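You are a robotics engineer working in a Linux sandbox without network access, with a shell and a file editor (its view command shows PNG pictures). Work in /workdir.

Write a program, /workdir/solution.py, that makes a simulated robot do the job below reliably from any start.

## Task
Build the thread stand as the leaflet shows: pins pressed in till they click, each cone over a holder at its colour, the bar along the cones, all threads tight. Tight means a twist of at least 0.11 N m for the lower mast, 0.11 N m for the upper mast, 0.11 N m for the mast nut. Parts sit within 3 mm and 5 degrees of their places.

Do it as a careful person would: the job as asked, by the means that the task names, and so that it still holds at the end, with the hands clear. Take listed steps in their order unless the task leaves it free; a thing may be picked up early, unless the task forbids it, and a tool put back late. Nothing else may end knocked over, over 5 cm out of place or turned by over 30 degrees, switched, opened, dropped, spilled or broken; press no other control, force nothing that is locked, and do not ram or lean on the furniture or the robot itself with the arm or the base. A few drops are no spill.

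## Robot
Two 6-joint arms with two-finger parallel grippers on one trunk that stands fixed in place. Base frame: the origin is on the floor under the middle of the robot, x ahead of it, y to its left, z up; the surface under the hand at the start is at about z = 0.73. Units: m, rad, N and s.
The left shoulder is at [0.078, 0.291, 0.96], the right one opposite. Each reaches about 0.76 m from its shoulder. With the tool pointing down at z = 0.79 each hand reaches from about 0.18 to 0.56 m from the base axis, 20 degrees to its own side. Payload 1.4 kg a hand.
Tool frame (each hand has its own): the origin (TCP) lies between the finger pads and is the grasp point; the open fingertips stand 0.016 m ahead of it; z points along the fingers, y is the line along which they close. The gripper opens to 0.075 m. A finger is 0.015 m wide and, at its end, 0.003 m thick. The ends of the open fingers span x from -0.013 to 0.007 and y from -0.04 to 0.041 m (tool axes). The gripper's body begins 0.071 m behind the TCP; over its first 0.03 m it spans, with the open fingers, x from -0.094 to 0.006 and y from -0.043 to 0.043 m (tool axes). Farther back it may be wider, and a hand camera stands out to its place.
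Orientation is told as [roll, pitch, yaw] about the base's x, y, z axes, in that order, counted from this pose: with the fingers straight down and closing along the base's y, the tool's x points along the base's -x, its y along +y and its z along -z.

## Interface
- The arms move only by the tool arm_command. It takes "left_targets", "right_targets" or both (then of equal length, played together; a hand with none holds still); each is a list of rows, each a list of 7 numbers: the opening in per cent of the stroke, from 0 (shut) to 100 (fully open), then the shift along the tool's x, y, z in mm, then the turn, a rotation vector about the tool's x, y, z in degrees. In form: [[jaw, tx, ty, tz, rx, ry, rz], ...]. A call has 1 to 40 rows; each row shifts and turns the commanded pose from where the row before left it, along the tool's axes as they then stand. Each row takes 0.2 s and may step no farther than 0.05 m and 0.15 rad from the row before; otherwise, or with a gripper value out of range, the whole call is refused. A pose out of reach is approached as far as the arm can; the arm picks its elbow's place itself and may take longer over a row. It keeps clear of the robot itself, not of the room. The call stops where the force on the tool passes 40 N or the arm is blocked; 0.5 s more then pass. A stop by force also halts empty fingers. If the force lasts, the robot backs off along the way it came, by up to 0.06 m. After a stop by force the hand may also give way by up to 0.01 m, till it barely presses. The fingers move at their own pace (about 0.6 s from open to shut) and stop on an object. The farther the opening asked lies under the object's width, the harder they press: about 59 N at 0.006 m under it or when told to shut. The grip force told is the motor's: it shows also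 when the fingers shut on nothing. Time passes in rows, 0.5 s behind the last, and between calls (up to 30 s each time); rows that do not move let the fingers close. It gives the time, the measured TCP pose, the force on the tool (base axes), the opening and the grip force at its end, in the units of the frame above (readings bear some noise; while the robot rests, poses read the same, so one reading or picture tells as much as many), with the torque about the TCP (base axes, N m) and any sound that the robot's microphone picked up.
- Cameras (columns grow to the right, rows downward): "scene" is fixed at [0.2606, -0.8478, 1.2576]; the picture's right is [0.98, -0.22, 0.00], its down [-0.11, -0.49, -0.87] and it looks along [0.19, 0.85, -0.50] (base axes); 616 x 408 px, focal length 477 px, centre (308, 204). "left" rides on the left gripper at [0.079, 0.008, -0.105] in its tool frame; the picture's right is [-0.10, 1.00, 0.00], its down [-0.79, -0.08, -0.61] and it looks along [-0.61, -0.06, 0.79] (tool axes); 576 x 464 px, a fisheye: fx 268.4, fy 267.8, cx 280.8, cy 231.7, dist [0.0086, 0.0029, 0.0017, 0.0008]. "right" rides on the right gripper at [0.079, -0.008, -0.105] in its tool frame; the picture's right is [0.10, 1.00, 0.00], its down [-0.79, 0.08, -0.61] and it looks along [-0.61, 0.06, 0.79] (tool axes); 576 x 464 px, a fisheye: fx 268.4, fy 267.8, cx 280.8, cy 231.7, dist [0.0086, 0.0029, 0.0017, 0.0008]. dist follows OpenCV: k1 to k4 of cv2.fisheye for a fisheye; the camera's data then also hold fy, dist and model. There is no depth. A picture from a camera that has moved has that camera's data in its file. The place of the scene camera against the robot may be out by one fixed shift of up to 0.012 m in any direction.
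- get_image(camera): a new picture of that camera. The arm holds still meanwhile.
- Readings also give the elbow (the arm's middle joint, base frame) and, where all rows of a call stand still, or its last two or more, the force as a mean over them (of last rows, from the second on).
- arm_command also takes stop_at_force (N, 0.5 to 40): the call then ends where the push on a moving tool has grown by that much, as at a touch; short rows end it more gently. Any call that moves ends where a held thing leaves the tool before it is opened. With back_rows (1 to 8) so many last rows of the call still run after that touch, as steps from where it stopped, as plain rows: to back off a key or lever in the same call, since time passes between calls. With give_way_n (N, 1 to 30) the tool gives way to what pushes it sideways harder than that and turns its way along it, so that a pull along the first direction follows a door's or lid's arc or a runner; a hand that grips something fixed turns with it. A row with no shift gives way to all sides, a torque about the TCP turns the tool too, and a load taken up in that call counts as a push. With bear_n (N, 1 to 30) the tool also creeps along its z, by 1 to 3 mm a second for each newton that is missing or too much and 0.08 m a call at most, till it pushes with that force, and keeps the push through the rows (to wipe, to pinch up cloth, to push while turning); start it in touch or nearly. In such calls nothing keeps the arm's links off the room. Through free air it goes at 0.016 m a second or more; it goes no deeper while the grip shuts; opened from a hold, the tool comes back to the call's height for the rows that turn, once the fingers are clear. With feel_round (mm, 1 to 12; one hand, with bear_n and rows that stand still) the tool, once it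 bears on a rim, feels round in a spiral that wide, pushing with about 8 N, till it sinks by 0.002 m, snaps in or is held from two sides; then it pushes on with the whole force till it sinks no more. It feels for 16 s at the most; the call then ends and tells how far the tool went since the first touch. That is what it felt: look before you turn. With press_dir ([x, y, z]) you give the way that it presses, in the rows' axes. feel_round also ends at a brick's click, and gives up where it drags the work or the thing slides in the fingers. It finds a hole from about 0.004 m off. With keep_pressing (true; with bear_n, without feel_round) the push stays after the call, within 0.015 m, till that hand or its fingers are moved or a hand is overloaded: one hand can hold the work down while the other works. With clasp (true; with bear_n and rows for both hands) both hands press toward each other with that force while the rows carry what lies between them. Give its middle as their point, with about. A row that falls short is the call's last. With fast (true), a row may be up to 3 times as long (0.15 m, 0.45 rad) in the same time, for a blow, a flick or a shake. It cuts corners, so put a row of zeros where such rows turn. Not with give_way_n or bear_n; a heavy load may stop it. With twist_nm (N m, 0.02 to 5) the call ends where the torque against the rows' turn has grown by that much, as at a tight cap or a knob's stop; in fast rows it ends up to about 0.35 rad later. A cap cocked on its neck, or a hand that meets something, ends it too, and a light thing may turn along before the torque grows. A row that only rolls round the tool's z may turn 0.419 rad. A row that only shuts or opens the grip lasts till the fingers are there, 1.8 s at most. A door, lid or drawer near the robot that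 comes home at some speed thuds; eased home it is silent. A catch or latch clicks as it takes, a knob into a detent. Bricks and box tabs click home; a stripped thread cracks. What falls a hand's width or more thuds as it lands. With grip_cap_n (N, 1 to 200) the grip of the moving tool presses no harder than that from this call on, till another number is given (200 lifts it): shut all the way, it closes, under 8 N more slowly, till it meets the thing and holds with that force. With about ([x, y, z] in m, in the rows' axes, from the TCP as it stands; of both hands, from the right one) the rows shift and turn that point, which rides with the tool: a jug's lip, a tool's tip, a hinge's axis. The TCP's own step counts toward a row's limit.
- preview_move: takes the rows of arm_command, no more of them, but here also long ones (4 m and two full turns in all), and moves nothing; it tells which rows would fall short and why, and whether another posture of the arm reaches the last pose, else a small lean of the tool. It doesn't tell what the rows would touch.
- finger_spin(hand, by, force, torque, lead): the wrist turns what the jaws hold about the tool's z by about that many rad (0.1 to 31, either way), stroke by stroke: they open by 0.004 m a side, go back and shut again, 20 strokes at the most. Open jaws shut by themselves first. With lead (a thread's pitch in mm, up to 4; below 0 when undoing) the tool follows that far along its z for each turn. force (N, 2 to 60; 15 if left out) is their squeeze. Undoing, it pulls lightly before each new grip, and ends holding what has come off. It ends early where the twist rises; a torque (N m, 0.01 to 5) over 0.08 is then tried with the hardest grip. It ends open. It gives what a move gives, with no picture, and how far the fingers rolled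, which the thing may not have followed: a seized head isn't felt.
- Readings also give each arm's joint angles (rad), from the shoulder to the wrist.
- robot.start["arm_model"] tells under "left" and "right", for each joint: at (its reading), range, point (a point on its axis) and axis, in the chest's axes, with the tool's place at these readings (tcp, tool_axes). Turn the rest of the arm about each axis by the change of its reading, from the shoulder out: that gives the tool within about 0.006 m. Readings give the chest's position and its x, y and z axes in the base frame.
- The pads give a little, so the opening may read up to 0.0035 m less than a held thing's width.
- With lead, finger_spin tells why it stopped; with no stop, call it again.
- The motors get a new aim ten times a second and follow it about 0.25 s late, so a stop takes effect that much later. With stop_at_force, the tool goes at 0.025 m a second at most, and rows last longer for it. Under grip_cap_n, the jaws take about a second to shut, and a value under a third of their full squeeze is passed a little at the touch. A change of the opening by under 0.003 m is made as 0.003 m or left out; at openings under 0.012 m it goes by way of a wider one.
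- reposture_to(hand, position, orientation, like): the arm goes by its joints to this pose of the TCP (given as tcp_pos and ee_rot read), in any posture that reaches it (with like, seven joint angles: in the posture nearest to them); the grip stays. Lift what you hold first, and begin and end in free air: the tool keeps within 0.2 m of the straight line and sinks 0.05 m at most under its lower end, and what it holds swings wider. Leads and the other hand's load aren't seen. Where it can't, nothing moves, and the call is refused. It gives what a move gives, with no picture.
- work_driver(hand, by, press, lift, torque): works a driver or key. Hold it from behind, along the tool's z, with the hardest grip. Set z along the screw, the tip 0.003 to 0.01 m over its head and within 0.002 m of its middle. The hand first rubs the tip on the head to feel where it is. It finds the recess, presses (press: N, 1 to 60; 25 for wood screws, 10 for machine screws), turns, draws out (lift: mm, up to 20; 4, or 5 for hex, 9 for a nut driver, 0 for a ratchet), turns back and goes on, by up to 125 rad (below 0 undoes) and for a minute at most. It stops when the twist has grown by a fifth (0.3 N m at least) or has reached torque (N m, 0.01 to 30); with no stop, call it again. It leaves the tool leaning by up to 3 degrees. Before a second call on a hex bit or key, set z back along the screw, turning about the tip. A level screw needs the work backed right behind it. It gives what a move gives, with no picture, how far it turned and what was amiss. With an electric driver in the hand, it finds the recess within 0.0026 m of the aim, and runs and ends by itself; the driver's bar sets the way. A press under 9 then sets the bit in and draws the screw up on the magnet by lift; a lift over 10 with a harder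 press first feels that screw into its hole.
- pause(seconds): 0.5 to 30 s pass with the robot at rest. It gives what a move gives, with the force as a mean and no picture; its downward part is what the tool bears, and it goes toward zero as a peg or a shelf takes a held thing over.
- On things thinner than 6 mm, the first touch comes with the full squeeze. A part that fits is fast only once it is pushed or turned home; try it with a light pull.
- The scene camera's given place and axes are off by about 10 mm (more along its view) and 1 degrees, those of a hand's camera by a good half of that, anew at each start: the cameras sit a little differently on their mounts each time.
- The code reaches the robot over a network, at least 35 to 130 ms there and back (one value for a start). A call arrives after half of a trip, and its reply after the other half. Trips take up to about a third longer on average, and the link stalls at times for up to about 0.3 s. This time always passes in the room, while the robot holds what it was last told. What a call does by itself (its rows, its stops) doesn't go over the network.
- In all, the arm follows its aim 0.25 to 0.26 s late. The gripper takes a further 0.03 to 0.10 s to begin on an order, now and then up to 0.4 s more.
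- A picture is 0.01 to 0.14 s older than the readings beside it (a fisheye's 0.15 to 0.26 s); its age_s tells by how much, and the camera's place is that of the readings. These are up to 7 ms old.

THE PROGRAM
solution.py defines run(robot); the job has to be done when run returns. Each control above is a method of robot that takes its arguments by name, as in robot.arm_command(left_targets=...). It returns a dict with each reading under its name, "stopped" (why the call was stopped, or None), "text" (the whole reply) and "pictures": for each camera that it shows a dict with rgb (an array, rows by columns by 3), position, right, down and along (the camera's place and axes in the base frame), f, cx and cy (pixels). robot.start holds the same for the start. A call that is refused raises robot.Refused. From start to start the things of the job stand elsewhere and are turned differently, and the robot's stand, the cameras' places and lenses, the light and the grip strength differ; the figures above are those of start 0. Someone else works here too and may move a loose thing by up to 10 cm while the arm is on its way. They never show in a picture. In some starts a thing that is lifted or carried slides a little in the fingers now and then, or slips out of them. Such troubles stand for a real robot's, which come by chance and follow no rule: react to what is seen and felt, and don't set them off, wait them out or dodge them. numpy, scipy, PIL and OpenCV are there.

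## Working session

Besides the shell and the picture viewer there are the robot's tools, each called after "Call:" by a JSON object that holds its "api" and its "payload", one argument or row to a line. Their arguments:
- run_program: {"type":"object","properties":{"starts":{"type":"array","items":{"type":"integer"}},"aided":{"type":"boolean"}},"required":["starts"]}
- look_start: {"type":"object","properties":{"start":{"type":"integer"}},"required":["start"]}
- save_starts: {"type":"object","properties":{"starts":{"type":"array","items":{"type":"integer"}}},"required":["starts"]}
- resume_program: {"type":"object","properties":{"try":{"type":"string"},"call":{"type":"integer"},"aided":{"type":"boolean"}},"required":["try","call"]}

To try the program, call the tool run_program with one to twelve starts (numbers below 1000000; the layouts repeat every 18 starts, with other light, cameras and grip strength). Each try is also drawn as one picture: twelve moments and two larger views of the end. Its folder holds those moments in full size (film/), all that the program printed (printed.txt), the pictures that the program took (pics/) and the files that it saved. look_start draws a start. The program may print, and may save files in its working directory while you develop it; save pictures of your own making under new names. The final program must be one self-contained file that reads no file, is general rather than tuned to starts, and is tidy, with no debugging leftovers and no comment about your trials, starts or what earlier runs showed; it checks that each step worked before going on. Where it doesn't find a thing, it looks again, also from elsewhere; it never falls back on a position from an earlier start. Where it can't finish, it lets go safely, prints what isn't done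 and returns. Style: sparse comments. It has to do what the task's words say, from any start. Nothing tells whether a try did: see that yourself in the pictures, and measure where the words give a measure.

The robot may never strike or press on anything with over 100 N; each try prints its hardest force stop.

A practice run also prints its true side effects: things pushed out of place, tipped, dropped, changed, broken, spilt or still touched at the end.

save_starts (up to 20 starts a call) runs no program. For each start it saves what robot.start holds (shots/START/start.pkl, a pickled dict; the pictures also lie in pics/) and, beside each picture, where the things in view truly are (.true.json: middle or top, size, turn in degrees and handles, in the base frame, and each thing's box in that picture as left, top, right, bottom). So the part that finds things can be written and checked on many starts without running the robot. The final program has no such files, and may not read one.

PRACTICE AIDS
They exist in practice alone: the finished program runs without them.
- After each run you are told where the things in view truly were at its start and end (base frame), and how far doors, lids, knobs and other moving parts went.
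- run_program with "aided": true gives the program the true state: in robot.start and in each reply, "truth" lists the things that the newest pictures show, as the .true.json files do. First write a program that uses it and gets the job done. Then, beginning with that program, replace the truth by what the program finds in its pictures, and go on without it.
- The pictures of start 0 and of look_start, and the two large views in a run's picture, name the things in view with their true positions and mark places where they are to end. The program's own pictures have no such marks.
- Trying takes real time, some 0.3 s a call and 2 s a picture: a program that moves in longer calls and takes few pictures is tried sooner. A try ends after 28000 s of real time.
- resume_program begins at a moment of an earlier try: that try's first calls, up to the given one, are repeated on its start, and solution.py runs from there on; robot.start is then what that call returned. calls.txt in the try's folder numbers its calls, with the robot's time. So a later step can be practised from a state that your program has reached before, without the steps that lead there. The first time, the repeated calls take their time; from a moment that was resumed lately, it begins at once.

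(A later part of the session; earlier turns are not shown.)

```bash
cd /workdir && cat src/35_finding.py src/40_arm.py src/50_plan.py
```

```text
# ---------------------------------------------------------------- finding things
# A paint is a tint against the bare table (lightness, red over blue, green over both, as logarithms) and its scatter.

PAINTS = {"table": ((0, 0, 0), (0.1, 0.02, 0.012)), "plate": ((-0.47, -0.07, 0.02), (0.12, 0.025, 0.015)),
          "cream": ((0.15, 0.09, 0.005), (0.2, 0.022, 0.015)), "wood": ((-0.5, 0.46, 0.07), (0.25, 0.06, 0.02)),
          "yellow": ((-0.3, 1.25, 0.42), (0.3, 0.3, 0.12)), "steel": ((-0.32, 0.02, 0.005), (0.1, 0.03, 0.015)),
          "dark": ((-1.2, 0.015, 0), (0.28, 0.04, 0.025)), "black": ((-1.85, -0.02, 0), (0.3, 0.07, 0.04)),
          "brown": ((-1.5, 0.6, -0.01), (0.3, 0.1, 0.04)), "blue": ((-1.0, -0.62, 0.01), (0.35, 0.1, 0.04)),
          "red": ((-1.5, 1.04, -0.57), (0.35, 0.15, 0.08))}
CELL = 0.004
CELLS = np.moveaxis(np.mgrid[0.12:0.82:CELL, -0.68:0.68:CELL], 0, -1)


def likeness(tints, paint):
    mean, scatter = np.float32(PAINTS[paint])
    return 1 / (1 + (np.square((tints - mean) / scatter).sum(-1) / 8) ** 2)


def evidence(views, X, paint, against="table", but=()):
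    """For points: 1 where all views show this paint there, -1 where they show the other. Also how many views told."""
    total, count = np.zeros(X.shape[:-1]), np.zeros(X.shape[:-1])
    for view in views:
        uv = view.project(X)
        free = view.sample(view.depth(but), uv, cv2.INTER_NEAREST) > norm(X - view.T[:3, 3], axis=-1)
        tints = view.sample(view.tints(), uv)
        total += free * (likeness(tints, paint) - (likeness(tints, against) if against else 0))
        count += free
    return total / (count + 0.5), count


def cells_at(z):
    return np.dstack([CELLS, np.full(CELLS.shape[:2], TABLE + z)])


def bare_table(views):
    """How surely each cell was seen to be bare table."""
    bare = [evidence([view], cells_at(0), "table", None)[0] for view in views]
    return np.float32(np.minimum(np.sum(bare, 0), 1))


def sweep(views, bare, paint, outline, z, yaws=(0.0,), allowed=True):
    """Places on the table where a flat cut through a thing, at the height z, would explain the colours seen."""
    seen = evidence(views, cells_at(z), paint)[0].astype(np.float32)
    filled, half = np.maximum(seen, 0) ** 2, int(norm(outline, axis=1).max() / CELL) + 10
    near = np.moveaxis(np.mgrid[-half:half + 1, -half:half + 1], 0, -1) * CELL
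    sides = np.roll(outline, -1, 0) - outline
    normals = sides[:, ::-1] * (1, -1) / norm(sides, axis=1, keepdims=True)

    def outside(P):
        return (P @ normals.T - (outline * normals).sum(1)).max(-1)

    def mean(image, mask):
        return cv2.filter2D(image, -1, np.float32(mask / mask.sum()), borderType=cv2.BORDER_CONSTANT)

    scores = []
    for yaw in yaws:
        gap = outside(near @ rotv([0, 0, yaw])[:2, :2])
        score = mean(seen, gap < max(-0.002, gap.min() + 0.0025)) - 1.5 * mean(filled, (gap > 0.005) & (gap < 0.016))
        scores.append(score * np.minimum(2.5 * mean(bare, (gap > 0.008) & (gap < 0.035)), 1))
    best, turn = np.where(allowed, np.max(scores, 0), -1), np.argmax(scores, 0)
    while best.max() > 0.15:
        cell = np.unravel_index(best.argmax(), best.shape)
        p, yaw = CELLS[cell], yaws[turn[cell]]
        for _ in range(2):
            own = outside((CELLS - p) @ rotv([0, 0, yaw])[:2, :2]) < 0.006
            weight = filled[own] + 1e-9
            p = np.average(CELLS[own], 0, weight)
            (xx, xy), (_, yy) = np.cov(CELLS[own].T, aweights=weight)
            yaw += wrap(math.atan2(2 * xy, xx - yy) / 2 - yaw, math.pi) * (len(yaws) > 1)
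        yield float(best[cell]), flat(*p, yaw)
        best[outside((CELLS - CELLS[cell]) @ rotv([0, 0, yaw])[:2, :2]) < 0.02] = -1


def standing(views, bare, shape, paint, allowed=True, foot=0.0):
    if isinstance(shape, Lathe):
        z, yaws = 0.45 * shape.height, (0.0,)
        outline = ring((0, 0, 0), shape.radius_at(z), 12)
    else:
        z, yaws = shape.height - 0.004 * (paint != "plate"), np.arange(45) * 4 * DEG
        outline = corners(-shape.x, shape.x, -shape.y, shape.y, 0)
    for score, T in sweep(views, bare, paint, outline[:, :2], foot + z, yaws, allowed):
        yield score, raised(T, foot)


def confirm(views, thing, slack):
    """Fits a thing's edges in the views that show most of it. Gives the mean score and the pose."""
    sizes = [(len(s.E) * s.share / norm(v.T[:3, 3] - thing.p), k) for k, v in enumerate(views)
             for s in [Sight(v, v.depth([thing]), thing.shape, thing.T)] if s.share > 0.4]
    best = [views[k] for _, k in sorted(sizes, reverse=True)[:3]]
    if not best:
        return 0.0, thing.T
    turn = slack / max(norm(thing.shape.balls[:, :3] @ thing.T[:2, :3].T, axis=1).max(), 0.05)
    T = Fit(best, [thing], thing.T, level_spread(thing.T, slack, 0.0005, 0.002, turn)).T
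    cov = level_spread(T, 0.001, 0.0005, 0.002, 0.005)
    return float(np.mean([Fit([v], [thing], T, cov + camera_doubt(v, T, 0.001, 0.002), False).score for v in best])), T


def label_order(sightings):
    """The colours of the base's labels, from views of it and its pose in each."""
    cost = np.zeros((4, 4))
    for view, T in sightings:
        depth = view.depth()
        for k, x in enumerate(STATIONS):
            X = tf(T, np.mgrid[x - 0.022:x + 0.0221:0.002, -0.048:-0.0359:0.002, PLATE:1].reshape(3, -1).T)
            uv = view.project(X)
            if np.all(view.sample(depth, uv, cv2.INTER_NEAREST) > norm(X - view.T[:3, 3], axis=1) - 0.04):
                tints = view.sample(view.tints(), uv)
                hue = tints[tints[:, 0] < np.median(tints[:, 0])].mean(0)[1:]
                cost[k] += [norm((hue - 0.7 * np.array(PAINTS[c][0][1:])) * (1, 2)) for c in COLOURS]
        view.forget()
    return tuple(COLOURS[c] for c in min(itertools.permutations(range(4)), key=lambda order: cost[range(4), order].sum()))
# ---------------------------------------------------------------- the arms

STROKE = 0.075
STRAIGHT = 0.3
REACH = np.array([0.5, 0.45, 0.4, 0.22, 0.18, 0.1])
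STIFFNESS = np.array([80, 80, 80, 10, 10, 10])
APEX = np.array([(0.0036, -0.0404, 0.016), (0.0036, 0.0404, 0.016)])


class Calibration:
    """Where a hand and its camera truly are, given the joint readings."""
    # joint offsets, sag under gravity, play of the first two joints, arm's foot, flange, camera
    SIGMA = np.r_[[0.015] * 3, [0.035] * 3, 0.0005, 0.001, 0.002, 0.0005, 0.002, [0.003] * 3, [0.015] * 3,
                  [0.0006] * 3, [0.004] * 3, [0.005] * 3, [0.009] * 3]
    MEAN = np.r_[[0] * 6, 0.0005, 0.001, 0.001, 0.002, 0.005, [0] * 18]

    def __init__(self, kin, lens, mount):
        self.kin, self.lens, self.nominal, self.tips = kin, lens, mount, None
        self.set(self.MEAN)

    def set(self, x):
        self.x = x
        self.foot = shift(*self.kin.foot) @ twist(x[11:17]) @ shift(*-self.kin.foot)
        self.flange, self.mount = twist(x[17:23]), self.nominal @ twist(x[23:29])

    def terms(self, q, way):
        """How the first eleven parameters turn each joint."""
        T, P, A = self.kin.chain(q)
        weights = [(1.5, (P[1] + P[2]) / 2), (1.0, (P[2] + P[3]) / 2), (1.55, (P[4] + T[:3, 3]) * 0.5)]
        load = [sum(9.81 * m * (A[j, 1] * (c - P[j])[0] - A[j, 0] * (c - P[j])[1]) for m, c in weights[j - 1:])
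                for j in (1, 2, 3)]
        M = np.eye(6, 11)
        M[[1, 2, 3], [6, 7, 8]] = load
        M[0, 9], M[1, 10] = -way, math.tanh(load[0] / 0.3)
        return M

    def tool(self, q, way=0.0):
        return self.foot @ self.kin.fk(q + self.terms(q, way) @ self.x[:11]) @ self.flange

    def camera(self, q, way):
        """The camera's pose, and how it moves with the parameters (a twist in the base frame)."""
        M = self.terms(q, way)
        T, P, A = self.kin.chain(q + M @ self.x[:11])
        T = self.foot @ T @ self.flange
        J = np.hstack([np.vstack([np.cross(P, A).T, A.T]) @ M, adjoint(shift(*self.kin.foot)),
                       adjoint(T), adjoint(T @ self.mount)])
        return T @ self.mount, J


def calibrate(arms, sightings):
    """Fits the arms' errors to their fingertips and to sightings of the base; those of a group saw it in one place."""
    groups = sorted({s.group for s in sightings})
    places = {s.group: s.view.T @ s.seen for s in sightings}
    places = {g: flat(*T[:2, 3], yaw_of(T)) for g, T in places.items()}
    n = len(Calibration.SIGMA)
    for _ in range(8):
        size = n * len(arms) + 3 * len(groups)
        H, b = np.eye(size), np.zeros(size)
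        for k, arm in enumerate(arms):
            cal, own = arm.cal, np.arange(n) + n * k
            H[own, own] = cal.SIGMA ** -2
            b[own] = (cal.MEAN - cal.x) / cal.SIGMA ** 2
            if cal.tips is not None:
                pixels = [cal.lens.pixels(tf(inv(cal.mount @ twist(d)), APEX)).ravel()
                          for d in np.vstack([np.zeros(6), 1e-5 * np.eye(6)])]
                J = (np.array(pixels[1:]) - pixels[0]).T / 1e-5
                H[np.ix_(own[23:], own[23:])] += J.T @ J / 0.5 ** 2
                b[own[23:]] += J.T @ (cal.tips.ravel() - pixels[0]) / 0.5 ** 2
        for s in sightings:
            arm, B = s.view.arm, places[s.group]
            camera, J = arm.cal.camera(s.view.q, s.view.way)
            r = untwist(inv(s.seen) @ inv(camera) @ B)
            J = np.hstack([adjoint(inv(B)) @ J, -np.eye(6)[:, [0, 1, 5]]])
            own = np.r_[np.arange(n) + n * arms.index(arm), np.arange(3) + n * len(arms) + 3 * groups.index(s.group)]
            s.misfit = r @ s.weight @ r
            W = s.weight / (1 + s.misfit / 20)
            H[np.ix_(own, own)] += J.T @ W @ J
            b[own] += J.T @ W @ r
        step = np.linalg.solve(H, b)
        for k, arm in enumerate(arms):
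            arm.cal.set(arm.cal.x + step[n * k:n * k + n])
        for g, move in zip(groups, step[n * len(arms):].reshape(-1, 3)):
            places[g] = places[g] @ flat(*move, z=0)
    return places


class Sighting:
    """Where the base lay in one picture."""

    def __init__(self, view, fit, group):
        self.view, self.seen, self.group, self.misfit = view, inv(view.T) @ fit.T, group, 0.0
        cov = 2 * np.linalg.inv(fit.info + np.eye(6)) + camera_doubt(view, fit.T, 0.0006, 0.002)
        self.weight = np.linalg.inv(cov)


class Arm:
    def __init__(self, robot, name):
        start = robot.start
        self.robot, self.name = robot, name
        self.kin = Kinematics(start["arm_model"][name], np.array(start["chest position"]))
        self.q, self.way = self.kin.q0, 0.0
        self.read(start)
        lens = View(start["pictures"][name])
        self.cal = Calibration(self.kin, lens, inv(self.reading) @ lens.T)
        self.command, self.jaw = self.reading, STROKE
        self.lag = np.array([[4, 10, 8, 6, 8, 7], [-4, -11, -7, -8, -7, -6]]) / 1000
        self.held, self.grip = None, None

    def read(self, reply):
        def get(key):
            return np.array(reply[f"{self.name}_{key}"])
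        self.reading = pose(Rot.from_euler("xyz", get("ee_rot")).as_matrix() @ DOWN, get("tcp_pos"))
        q, coarse = self.kin.ik(self.reading), get("joint angles")[[0, 1, 3, 4, 5, 6]]
        if q is None or np.abs(q - coarse).max() > 0.01:
            q = coarse
        self.way = float(np.clip(self.way + (q[0] - self.q[0]) / 0.002, -1, 1))
        self.q, self.force, self.moment = q, get("contact_force"), get("moment")
        self.width, self.squeeze = float(get("grip_width")), float(get("grip_force"))
        self.text, self.stopped = reply["text"], reply["stopped"]

    @property
    def T(self):
        return self.cal.tool(self.q, self.way)

    def bearing(self, p):
        return math.atan2(p[1] - self.kin.foot[1], p[0] - self.kin.foot[0])

    def span(self, p):
        return norm((p - self.kin.foot)[:2])

    def balls(self, Q, width=None, load=True):
        """Spheres that fill the arm, the hand and what it holds, for some postures."""
        Q = np.atleast_2d(Q)
        T, P, _ = self.kin.chain(Q + self.cal.terms(Q[len(Q) // 2], 0) @ self.cal.x[:11])
        hand = hand_balls(max(self.width, self.jaw) if width is None else width, self.cal.mount)
        if self.held and load:
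            hand = np.vstack([hand, np.c_[tf(self.grip, self.held.shape.balls[:, :3]), self.held.shape.balls[:, 3]]])
        links = [(P[:, j] + s * (P[:, j + 1] - P[:, j]))[:, None] for j, parts in ((1, 4), (2, 6), (3, 2))
                 for s in np.arange(1, parts + 1) / parts]
        X = np.concatenate([*links, hand[:, :3] @ T[:, :3, :3].transpose(0, 2, 1) + T[:, None, :3, 3]], 1)
        return tf(self.cal.foot, X), np.r_[[0.045] * len(links), hand[:, 3]]

    def solve(self, T, margin=0.03):
        """The joint readings at which the hand truly has the pose T."""
        aim = T
        for _ in range(3):
            q = self.kin.ik(aim)
            if q is None:
                if aim is not T:
                    return None
                aim = self.reading @ inv(self.T) @ T
                continue
            aim = T @ inv(self.cal.tool(q, self.way)) @ self.kin.fk(q)
        return self.kin.ik(aim, margin)

    def play(self, poses, jaws=None, **options):
        """Commands these poses, a row each. Tells whether all rows ran."""
        jaws = [self.jaw] * len(poses) if jaws is None else jaws
        for first in range(0, len(poses), 40):
            part, rows = poses[first:first + 40], []
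            for before, T, jaw in zip([self.command] + part, part, jaws[first:]):
                step = untwist(inv(before) @ T)
                rows.append([float(np.clip(jaw / STROKE * 100, 0, 100)), *map(float, step[:3] * 1000),
                             *map(float, step[3:] / DEG)])
            try:
                self.read(self.robot.arm_command(**{self.name + "_targets": rows}, **options))
            except self.robot.Refused as refusal:
                raise Trouble(f"a move of the {self.name} arm was refused: {refusal}") from refusal
            self.command, self.jaw = T, jaw
            ran, lost = not self.stopped and "out of reach" not in self.text, "left the tool" in self.text
            if not ran:
                if "now the measured one" not in self.text:
                    self.realign()
                self.command = self.reading
            if self.held and not self.jaw and (lost or not self.holds(self.held.shape)):
                name, self.held = self.held.name, None
                raise Trouble(f"the {name} slipped out of the {self.name} hand")
            if not ran:
                return False
        return True

    def holds(self, shape):
        return -0.0065 < self.width - HOLDS[shape].across < 0.003 + 0.007 * (shape in (CONE, HOLDER))

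    def realign(self):
        """Makes the robot's aim known again after it fell short."""
        T = self.reading
        angles = Rot.from_matrix(T[:3, :3] @ DOWN).as_euler("xyz")
        try:
            self.read(self.robot.reposture_to(hand=self.name, position=T[:3, 3].tolist(), orientation=angles.tolist()))
        except self.robot.Refused:
            rows = [[self.jaw / STROKE * 100, 0, 0, -0.5, 0, 0, 0]] * 4
            self.read(self.robot.arm_command(**{self.name + "_targets": rows}, stop_at_force=0.5))

    def steps(self, waypoints, pace):
        """Postures from the present one through the waypoints, a row apart, easing out at the end."""
        path = [self.q]
        for q in waypoints:
            T = self.kin.fk(np.linspace(path[-1], q, 9))
            moves = np.array([untwist(inv(a) @ b) for a, b in zip(T, T[1:])])
            size = 8 * max(norm(moves[:, :3], axis=1).max() / pace, norm(moves[:, 3:], axis=1).max() / min(0.135, 5 * pace))
            path += list(np.linspace(path[-1], q, int(size) + 2)[1:]) + [q] * int(size > 3 and q is not waypoints[-1])
        last = path.pop()
        if np.abs(last - path[-1]) @ REACH > 0.006:
            path += [path[-1] + share * (last - path[-1]) for share in (0.55, 0.85)]
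        return np.array(path + [last])

    def lead(self, path, slack=0.002):
        """The commands for a path: each joint that has to move is led by what friction holds it back."""
        rest = self.lag.mean(0)
        commands, way = [], np.zeros(6)
        for k in range(1, len(path)):
            ahead = path[min(k + 1, len(path) - 1)] - path[k - 1]
            far = np.abs(path[-1] - path[0]) + np.ptp(path, axis=0) > 2 * slack
            way = np.where(far & (np.abs(ahead) > 1e-4), np.sign(ahead), way)
            commands.append(path[k] + np.where(way > 0, self.lag[0], np.where(way < 0, self.lag[1], rest)))
        return np.array(commands), way

    def rows_to(self, commands):
        poses = [self.command]
        low = np.maximum(self.kin.limit[:, 0] + 0.005, [-9, -9, STRAIGHT, -9, -9, -9])
        for T in self.kin.fk(np.clip(commands, low, self.kin.limit[:, 1] - 0.005)):
            step = untwist(inv(poses[-1]) @ T)
            n = int(max(norm(step[:3]) / 0.049, norm(step[3:]) / 0.148)) + 1
            poses += [poses[-1] @ twist(step * k / n) for k in range(1, n)] + [T]
        return poses[1:]

    def follow(self, waypoints, pace=0.035, learn=True, push=None, **options):
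        """Moves through some postures. push is a point of the tool and a force that it exerts meanwhile."""
        path = self.steps(waypoints, pace)
        commands, way = self.lead(path)
        if push:
            commands += [self.strain(q, *push) for q in path[1:]]
        poses = self.rows_to(commands)
        ran = self.play(poses + poses[-1:], **options)
        if ran and learn and not push:
            lag = commands[-1] - self.q
            for side, sign in enumerate((1, -1)):
                seen = (way == sign) & (np.abs(self.q - path[0]) > 0.002)
                stuck = (way == sign) & ~seen
                self.lag[side] += np.where(seen, 0.5 * (lag - self.lag[side]), np.where(stuck, 0.0015 * sign, 0))
            self.lag = np.clip(self.lag, -0.035, 0.035)
        return ran

    def postures(self, poses):
        path = [self.solve(T, 0.01) for T in poses]
        if any(q is None for q in path):
            raise Trouble(f"a move is out of the {self.name} arm's reach")
        return path

    def slide(self, T, pace=0.012, **options):
        """Moves the hand in a straight line."""
        start = self.T
        step = untwist(inv(start) @ T)
        n = int(max(norm(step[:3]) / 0.02, norm(step[3:]) / 0.1)) + 1
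        return self.follow(self.postures([start @ twist(step * k / n) for k in range(1, n + 1)]), pace, **options)

    def settle(self, T, tolerance=0.001, point=(0, 0, 0), tries=6, upright=0.4):
        """Nudges the joints till a point of the tool is where the pose T puts it; height counts less."""
        goal, scale = tf(T, point), np.array([1, 1, upright, 0.06, 0.06, 0.04])
        for attempt in range(tries + 1):
            now = self.T
            error = np.r_[goal - tf(now, point), untwist(T @ inv(now))[3:]] * scale
            if norm(error) < tolerance or attempt == tries:
                break
            _, P, A = self.kin.chain(self.q)
            J = np.vstack([np.cross(A, tf(now, point) - P).T, A.T]) * scale[:, None]
            best = (np.inf, None)
            for mask in range(1, 64):
                use = np.array([mask >> j & 1 for j in range(6)], bool)
                dq = np.zeros(6)
                dq[use] = np.linalg.lstsq(J[:, use], error, rcond=None)[0]
                cost = norm(error - J @ dq) ** 2 + norm(J[:, use] * 0.0025) ** 2
                if cost < best[0] and np.abs(dq[use]).min() > 0.002 and np.abs(dq).max() < 0.15:
                    best = (cost, dq)
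            if best[1] is None or not self.follow([self.q + best[1]]):
                break
        return norm(error)

    def strain(self, q, point, force):
        """How far the commands have to lie beyond q for a point of the tool to exert this force."""
        T, P, A = self.kin.chain(q)
        return np.cross(A, tf(T, point) - P) @ force / STIFFNESS

    def bear(self, T, point, force, rows=3):
        """Exerts a force at the pose T without the soft joints giving way sideways."""
        q = self.postures([T])[0]
        goal = q + self.lag.mean(0) + self.strain(q, point, force)
        start = self.kin.ik(self.command)
        return self.play(self.rows_to([*np.linspace(goal if start is None else start, goal, rows + 1)[1:], goal]))

    def set_jaw(self, width):
        """Takes the push off the joints, then opens or shuts the fingers."""
        poses = self.rows_to([self.q + self.lag.mean(0)] * 2)
        self.play(poses + poses[-1:] * 2, [self.jaw] * len(poses) + [width] * 2)
# ---------------------------------------------------------------- keeping clear

CHEST = [Thing("slab", Block(0.335, 0.87, 0, 0.14), flat(0, 0)), Thing("pole", Block(0.12, 0.08, 0, 0.7), flat(0, 0))]
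# The work area: a wall may stand to its left, other things to its right, and the leaflet leans back from its far end.
Bounds = namedtuple("Bounds", "left right far")


class Room:
    """What one arm has to keep clear of."""

    def __init__(self, arm, other, things, bounds, width=None, load=True):
        self.arm, self.bounds, self.width, self.load = arm, bounds, width, load
        self.solids = Solids(CHEST + [t for t in things if t is not arm.held and (not other or t is not other.held)])
        self.other = other.balls(other.q) if other else None

    def clearance(self, Q):
        X, r = self.arm.balls(Q, self.width, self.load)
        gap = X[..., 2] - TABLE
        low = (gap < 0.34) | (X[..., 0] < 0.15)
        gap[low] = np.minimum(gap[low], self.solids.distance(X[low]))
        left, right, far = self.bounds
        beside = np.maximum(X[..., 1] - right, X[..., 2] - TABLE - 0.28)
        behind = np.maximum(0.8 * (far - X[..., 0]) + 0.58 * (X[..., 2] - TABLE), X[..., 2] - TABLE - 0.28)
        gap = np.min([gap, left - X[..., 1], beside, behind], axis=0)
        own = np.concatenate([X[:, :3], np.tile(self.arm.kin.foot + np.outer([0, 0.04], UP), (len(X), 1, 1))], 1)
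        gap[:, 12:] = np.minimum(gap[:, 12:], norm(X[:, 12:, None] - own[:, None], axis=-1).min(-1) - 0.055)
        if self.other:
            Y, s = self.other[0][0], self.other[1]
            apart = np.sqrt(np.maximum((X ** 2).sum(-1)[..., None] + (Y ** 2).sum(-1) - 2 * X @ Y.T, 0))
            gap = np.minimum(gap, (apart - s).min(-1) - 0.03)
        return (gap - r).min(-1)

    def above(self, q):
        """Some postures that lift the hand from where q has it."""
        T = self.arm.kin.fk(q)
        out = unit(T[:3, 3] * (1, 1, 0) - self.arm.kin.foot * (1, 1, 0))
        for rise, back in ((0.03, 0), (0.07, 0), (0.13, 0), (0.2, 0.03), (0.03, 0.06), (0.1, 0.08), (0.2, 0.12)):
            for tip in (0, 0.15, 0.3, 0.5):
                lifted = self.arm.kin.ik(pose(rotv(np.cross(out, UP) * tip) @ T[:3, :3],
                                              T[:3, 3] + rise * UP - back * out), 0.05)
                if lifted is not None:
                    yield lifted
                    break

    def route(self, goal, margin=0.025):
        """Waypoints to a posture, or None."""
        kin, rng = self.arm.kin, np.random.default_rng(1)
        ends = np.array([self.arm.q, goal])
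        tips, given = kin.fk(ends)[:, :3, 3], self.clearance(ends) - 0.002

        def free(a, b):
            Q = np.linspace(a, b, int(np.abs(a - b) @ REACH / 0.012) + 2)
            away = norm(kin.fk(Q)[:, None, :3, 3] - tips, axis=-1)
            need = np.minimum((given + 0.12 * away).min(1), margin)
            return all(np.all(self.clearance(Q[k::4]) >= need[k::4]) for k in range(min(4, len(Q))))

        if free(*ends):
            return [goal]
        nodes = [*ends, *self.above(ends[0]), *self.above(goal)]
        for _ in range(40):
            p = tips[0] + rng.random() * (tips[1] - tips[0]) + rng.normal(0, 0.07, 3)
            p[2] = rng.uniform(0.95, 1.2)
            q = kin.ik(tool_pose(p, self.arm.bearing(p) + rng.normal(0, 0.4), rng.uniform(0.2, 1.1)), 0.05)
            nodes += [] if q is None else [q]
        nodes = np.array(nodes)
        nodes = nodes[(np.arange(len(nodes)) < 2) | (self.clearance(nodes) > min(given.min(), margin))]
        cost, checked = np.abs(nodes[:, None] - nodes) @ REACH + 0.1, {(0, 1): False}
        cost[0, 1] = cost[1, 0] = 0
        for _ in range(150):
            before = dijkstra(cost, indices=0, return_predecessors=True)[1]
            if before[1] < 0:
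                return None
            path = [1]
            while path[0]:
                path.insert(0, before[path[0]])
            for a, b in zip(path, path[1:]):
                if (a, b) not in checked:
                    checked[a, b] = checked[b, a] = free(nodes[a], nodes[b])
                if not checked[a, b]:
                    cost[a, b] = cost[b, a] = 0
                    break
            else:
                return list(nodes[path[1:]])
        return None
```

```bash
cd /workdir && cat src/60_job.py
```

```text
# ---------------------------------------------------------------- moving and looking

# Where a hand goes for an overview: x, y to its own side, z, heading to its own side, tilt.
SURVEY = ((0.27, 0.12, 1.01, -0.1, 0.05), (0.4, 0.12, 1.05, -0.1, 0.55), (0.39, 0.33, 1.05, 0.05, 0.5),
          (0.28, 0.33, 1.02, 0.25, 0.05))
UNSEEN = Thing("unseen parts", Block(0.7, 1.3, 0, 0.15), flat(0.52, 0))


class Worker:
    def __init__(self, robot):
        self.robot = robot
        self.arms = self.left, self.right = Arm(robot, "left"), Arm(robot, "right")
        self.base = Thing("cone stand base", Base(), flat(0.6, 0, math.pi / 2))
        self.things, self.sightings, self.ground, self.pending, self.unsure = [], [], None, None, True
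        X, r = self.left.balls(self.left.q)
        self.bounds = Bounds(max(0.47, (X[0, :, 1] + r).max() + 0.01), -0.6, 0.55)

    def other(self, arm):
        return self.right if arm is self.left else self.left

    def room(self, arm, but=(), alone=False, **hand):
        things = [t for t in self.things if t not in but] + [UNSEEN] * self.unsure
        return Room(arm, None if alone else self.other(arm), things, self.bounds, **hand)

    def go(self, arm, q):
        route = None if q is None else self.room(arm).route(q)
        if route is None:
            raise Trouble(f"the {arm.name} hand has no free way")
        if not arm.follow(route, 0.025 if arm.held else 0.04):
            raise Trouble(f"the {arm.name} arm was stopped on its way")

    def rest(self, arm):
        side = np.sign(arm.kin.foot[1])
        p, heading = np.array([0.33, 0.35 * side, 1.03]), 0.15 * side
        if arm.held:
            p[2] += 0.02
        q = arm.solve(tool_pose(p, heading, 0.4))
        if np.abs(q - arm.q).max() > 0.1:
            self.go(arm, q)

    def look(self, arm):
        view = View(self.robot.get_image(camera=arm.name)["pictures"][arm.name])
        view.arm, view.q, view.way = arm, arm.q, arm.way
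        view.hands = [(a, a.q, a.way, a.width, a.held, a.grip) for a in self.arms]
        for a in self.arms:
            if a.held:
                a.held.T = a.T @ a.grip
        self.cover(view)
        return view

    def cover(self, view):
        """Poses a view by the newest calibration, and notes what hides what in it."""
        view.T, view.covers = view.arm.cal.tool(view.q, view.way) @ view.arm.cal.mount, []
        places = {thing: thing.T for thing in self.things}
        for arm, q, way, width, held, grip in view.hands:
            view.cover("hand", arm.cal.tool(q, way), finger_slices(width))
            if held:
                places[held] = arm.cal.tool(q, way) @ grip
        for thing, T in places.items():
            view.cover(thing, T, thing.shape.slices)

    def survey(self, offset=0.0):
        """Pictures of the whole work area from high up."""
        views = []
        for arm in self.arms:
            if arm.held:
                continue
            self.rest(self.other(arm))
            side, arm.jaw = np.sign(arm.kin.foot[1]), STROKE
            for x, y, z, heading, tilt in SURVEY:
                for lift in (0, 0.06):
                    p = (x + offset / 2 - lift, (y - offset) * side, z + lift)
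                    q = arm.solve(tool_pose(p, (heading + 3 * offset) * side, tilt + lift))
                    if q is not None and self.room(arm).clearance(q)[0] > 0.03:
                        self.go(arm, q)
                        views.append(self.look(arm))
                        break
        return views

    def vantage(self, arm, thing, liking):
        """A posture with a free, slanting view of a thing; liking rates the bearing of the line of sight."""
        rng, room, other = np.random.default_rng(2), self.room(arm), self.other(arm)
        X = tf(thing.T, np.outer([0.05, 0.3, 0.55], thing.shape.height * UP))
        solids = Solids([t for t in self.things if t is not thing and (t.seat is None or norm((t.p - thing.p)[:2]) > 0.01)])
        hand, radii = other.balls(other.q, load=False)
        options = []
        for _ in range(400):
            way, slope = arm.bearing(thing.p) + rng.uniform(-1.2, 1.2), rng.uniform(0.55, 1.1)
            distance, above, aside = rng.uniform(0.2, 0.32), rng.uniform(0.3, 0.6), rng.uniform(-0.5, 0.5)
            merit = liking(way) + 0.6 * slope - 2.5 * distance - 0.2 * abs(aside) - 0.2 * abs(way - arm.bearing(thing.p))
            eye = X[1] - distance * rotv([0, 0, way]) @ (math.sin(slope), 0, -math.cos(slope))
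            T = tool_pose((0, 0, 0), way + aside, slope + 0.66 - above)
            options.append((merit, eye, shift(*(eye - tf(T, arm.cal.mount[:3, 3]))) @ T))
        for _, eye, T in sorted(options, key=lambda option: -option[0]):
            q = arm.solve(T, 0.1)
            rays = np.linspace(X, np.tile(eye, (3, 1)), 25)[3:].reshape(-1, 3)
            if q is not None and room.clearance(q)[0] > 0.03 and solids.distance(rays).min() > 0.003 \
                    and (norm(rays[:, None] - hand[0], axis=-1) - radii).min() > 0 and room.route(q):
                return q
        return None

    def refit(self, thing, view, slack=0.003, turn=0.02, doubt=1.0):
        """Fits a resting thing near where it is held to be; the base is fitted with what is fast in it."""
        things = [thing] + [t for t in self.things if thing is self.base and t.seat is not None and t.shape in FAST]
        cov = level_spread(thing.T, slack, 0.0002, 0.001, turn)
        return Fit([view], things, thing.T, cov + camera_doubt(view, thing.T, 0.001 * doubt, 0.004 * doubt))

    def move_base(self, T):
        self.base.T = flat(*T[:2, 3], yaw_of(T))
        for thing in self.things:
            if thing.seat is not None:
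                thing.T = self.base.T @ thing.seat

    def spot_base(self, view):
        """The base's fits, either way round, in a view whose pose is only roughly known."""
        for _, T in itertools.islice(standing([view], bare_table([view]), self.base.shape, "plate"), 1):
            for yaw in (0, math.pi):
                guess = flat(*T[:2, 3], yaw_of(T) % math.pi + yaw)
                for scale in (1, 0.7, 0.4):
                    ray = np.r_[unit(tf(inv(guess), view.T[:3, 3])), 0, 0, 0]
                    cov = spread(0.012, 0.004, 0.002, 0.04, 0.035, 0.03) + np.outer(ray, ray) * 0.03 ** 2
                    fit = Fit([view], [self.base], guess, cov * scale ** 2)
                    guess = fit.T
                yield fit
        view.forget()

    def find_base(self):
        """Finds the base in an overview and takes a first measure of the arms' errors from it."""
        for offset in (0, 0.07, -0.05):
            self.things = []
            found = [(view, fits) for view in self.survey(offset) for fits in [list(self.spot_base(view))] if fits]
            way = int(np.argmax([sum(fits[k].score ** 4 * fits[k].count for _, fits in found) for k in (0, 1)]))
            dev_note(self, "base", " ".join("%s%.2f/%.2f" % (v.arm.name[0], f[way].score, f[1 - way].score) for v, f in found))  #dev
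            found = [(view, fits[way]) for view, fits in found if fits[way].score > 0.6 and fits[way].count > 150]
            if {view.arm for view, _ in found} == set(self.arms):
                break
        else:
            raise Trouble("the base isn't in sight")
        for view, fit in found:
            self.base.T = fit.T
        self.base.shape.order = label_order([(view, fit.T) for view, fit in found])
        self.things, self.sightings = [self.base], [Sighting(view, fit, 0) for view, fit in found]
        self.move_base(calibrate(self.arms, self.sightings)[0])
        far = tf(self.base.T, corners(-0.195, 0.195, -0.055, 0.055, 0))[:, 0].max() + 0.04
        self.bounds = self.bounds._replace(far=max(far, self.bounds.far))

    def calibration_looks(self, arm, count):
        """Postures with the base in view that tell most about the arm's errors."""
        rng, room, found = np.random.default_rng(len(self.sightings)), self.room(arm), []
        for _ in range(500):
            aim = tf(self.base.T, (rng.uniform(-0.1, 0.1), rng.uniform(-0.04, 0.04), PLATE))
            T = tool_pose(aim, arm.bearing(aim) + rng.uniform(-1.4, 1.4), rng.uniform(0, 0.8))
            T = T @ twist([0, 0, 0, rng.uniform(-0.25, 0.25), 0, 0])
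            ray = T[:3, :3] @ (-0.4, 0, 0.92)
            T[:3, 3] = aim - ray * (rng.uniform(0.87, 1.0) - aim[2]) / max(-ray[2], 0.45)
            q = arm.solve(T, 0.1) if ray[2] < -0.45 else None
            if q is not None and room.clearance(q)[0] > 0.04:
                camera, J = arm.cal.camera(q, 0)
                found.append((q, np.diag([1000] * 3 + [300] * 3) @ adjoint(inv(camera)) @ J))
        H, chosen = np.diag(Calibration.SIGMA ** -2), []
        for _ in range(min(count, len(found))):
            cov = np.linalg.inv(H)
            q, J = found.pop(int(np.argmax([np.linalg.det(np.eye(6) + J @ cov @ J.T) for _, J in found])))
            H += J.T @ J
            chosen.append(q)
        while chosen:
            yield chosen.pop(int(np.argmin(np.abs(np.array(chosen) - arm.q) @ REACH)))

    def calibrate(self, count, doubt):
        """Looks at the base from many sides to learn the arms' errors."""
        group, fresh = len(self.sightings), []
        for arm in self.arms:
            self.rest(self.other(arm))
            arm.jaw, views = STROKE, []
            for q in self.calibration_looks(arm, count):
                self.go(arm, q)
                views.append(self.look(arm))
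                fit = self.refit(self.base, views[-1], 0.004, doubt=doubt)
                views[-1].forget()
                if fit.score > 0.5 and fit.count > 100:
                    fresh.append(Sighting(views[-1], fit, group))
            if sum(s.view.arm is arm for s in fresh) < 0.6 * count:
                raise Trouble("the base isn't where it was")
            if arm.cal.tips is None:
                arm.cal.tips = fingertips(views)
        place = calibrate(self.arms, self.sightings + fresh)[group]
        dev_note(self, "misfits", np.array([s.misfit for s in self.sightings + fresh]))  #dev
        if np.percentile([s.misfit for s in fresh], 75) > 8:
            raise Trouble("the base has moved meanwhile")
        self.sightings += fresh
        self.move_base(place)
        self.base.shape.order = label_order([(s.view, s.view.T @ s.seen) for s in self.sightings])

    def count(self, name):
        return sum(t.name == name for t in self.things)

    def admit(self, views, kind, T, slack):
        """Adds a thing to those known if its edges show near the pose T."""
        if self.count(kind.name) >= kind.count:
            return
        thing = Thing(kind.name, kind.shape, T)
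        score, found = confirm(views, thing, slack)
        thing.T = rested(found, T)
        core = tf(thing.T, thing.shape.core)
        if kind.paint == "steel":
            painted = evidence(views, core, "dark", None)[0].mean() < 0.4
        else:
            painted = evidence(views, core, kind.paint)[0].mean() > 0.2
        apart = all(Solids([t]).distance(core).min() > 0 for t in self.things
                    if t.shape in HOLDS and (t.seat is None or t.shape is thing.shape))
        if score > (0.3 if kind.paint == "wood" else 0.48) and painted and apart:
            self.things.append(thing)
            dev_found(self, thing, score)  #dev
            for view in views:
                self.cover(view)

    def list_things(self, views):
        """Finds the racks and the parts that are neither in the stand nor in a hand."""
        racks = [t for t in self.things if t.shape in (PIN_RACK, MAST_RACK)]
        self.things = [t for t in self.things if t is self.base or t.seat is not None or t in (self.left.held, self.right.held)]
        for view in views:
            self.cover(view)
        bare = bare_table(views)
        self.locate_base(views, bare)
        if self.pending and not (self.left.held or self.right.held):
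            name, seat = self.pending
            for rise in (0, 0.003, 0.006, 0.009) if KINDS[name].shape in (PIN, *THREADED) else (0,):
                self.admit(views, KINDS[name], self.base.T @ shift(seat.x, AXIS_Y, seat.z + rise), 0.0015)
        for kind in KINDS.values():
            if kind.shape in SLOTS:
                rack, places, foot = SLOTS[kind.shape]
                for T in [t.T @ shift(x, 0, foot) for t in self.things if t.name == rack for x in places]:
                    self.admit(views, kind, T, 0.003)
            elif self.count(kind.name) < kind.count:
                allowed = Solids(self.things).distance(cells_at(0.005)) > 0.005
                for _, T in itertools.islice(standing(views, bare, kind.shape, kind.paint, allowed), kind.count + 4):
                    self.admit(views, kind, T, 0.007)
            self.things += [t for t in racks if t.name == kind.name and not self.count(t.name)]

    def locate_base(self, views, bare):
        score, T = confirm(views, self.base, 0.004)
        if score < 0.45:
            fast = [t for t in self.things if t.seat is not None]
            for view in views:
                view.covers = [c for c in view.covers if c[1] is not self.base and c[1] not in fast]
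            for _, T in itertools.islice(standing(views, bare, self.base.shape, "plate"), 1):
                self.move_base(flat(*T[:2, 3], yaw_of(self.base.T) + wrap(yaw_of(T) - yaw_of(self.base.T), math.pi)))
            for view in views:
                self.cover(view)
            score, T = confirm(views, self.base, 0.01)
        dev_note(self, "base found", score, untwist(inv(self.base.T) @ T) * MM)  #dev
        if score < 0.35:
            raise Trouble("the base isn't in sight")
        self.move_base(T)
        for view in views:
            self.cover(view)

    def missing(self):
        return [kind.name for kind in KINDS.values() if self.count(kind.name) < kind.count]

    def take_stock(self):
        """Looks where everything is, and again from elsewhere while something is missing."""
        views = []
        for offset in (0, 0.07, -0.05):
            views = views[-8:] + self.survey(offset)
            self.list_things(views)
            dev_note(self, "missing", self.missing())  #dev
            if not self.missing():
                break
        if self.ground is None:
            X = np.vstack([tf(t.T, t.shape.balls[:, :3]) for t in self.things])
            self.ground = cv2.convexHull(np.float32(X[:, :2]))
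            self.bounds = Bounds(max(self.bounds.left, X[:, 1].max() + 0.07), min(X[:, 1].min() - 0.08, -0.6),
                                 max(self.bounds.far, X[:, 0].max() + 0.03))
        self.unsure = False

    def check_things(self, view):
        """Makes sure that the view shows no bare table where a thing should be."""
        for thing in self.things:
            paint = KINDS[thing.name].paint if thing.name in KINDS else None
            if paint not in (None, "steel") and thing.shape is not LOWER and thing.seat is None \
                    and thing not in (self.left.held, self.right.held) and norm(thing.p - view.T[:3, 3]) < 0.45:
                seen, told = evidence([view], tf(thing.T, thing.shape.core), paint, but=[thing])
                if told.sum() >= 2 and seen.sum() / told.sum() < -0.25:
                    raise Trouble(f"the {thing.name} has been moved")
```

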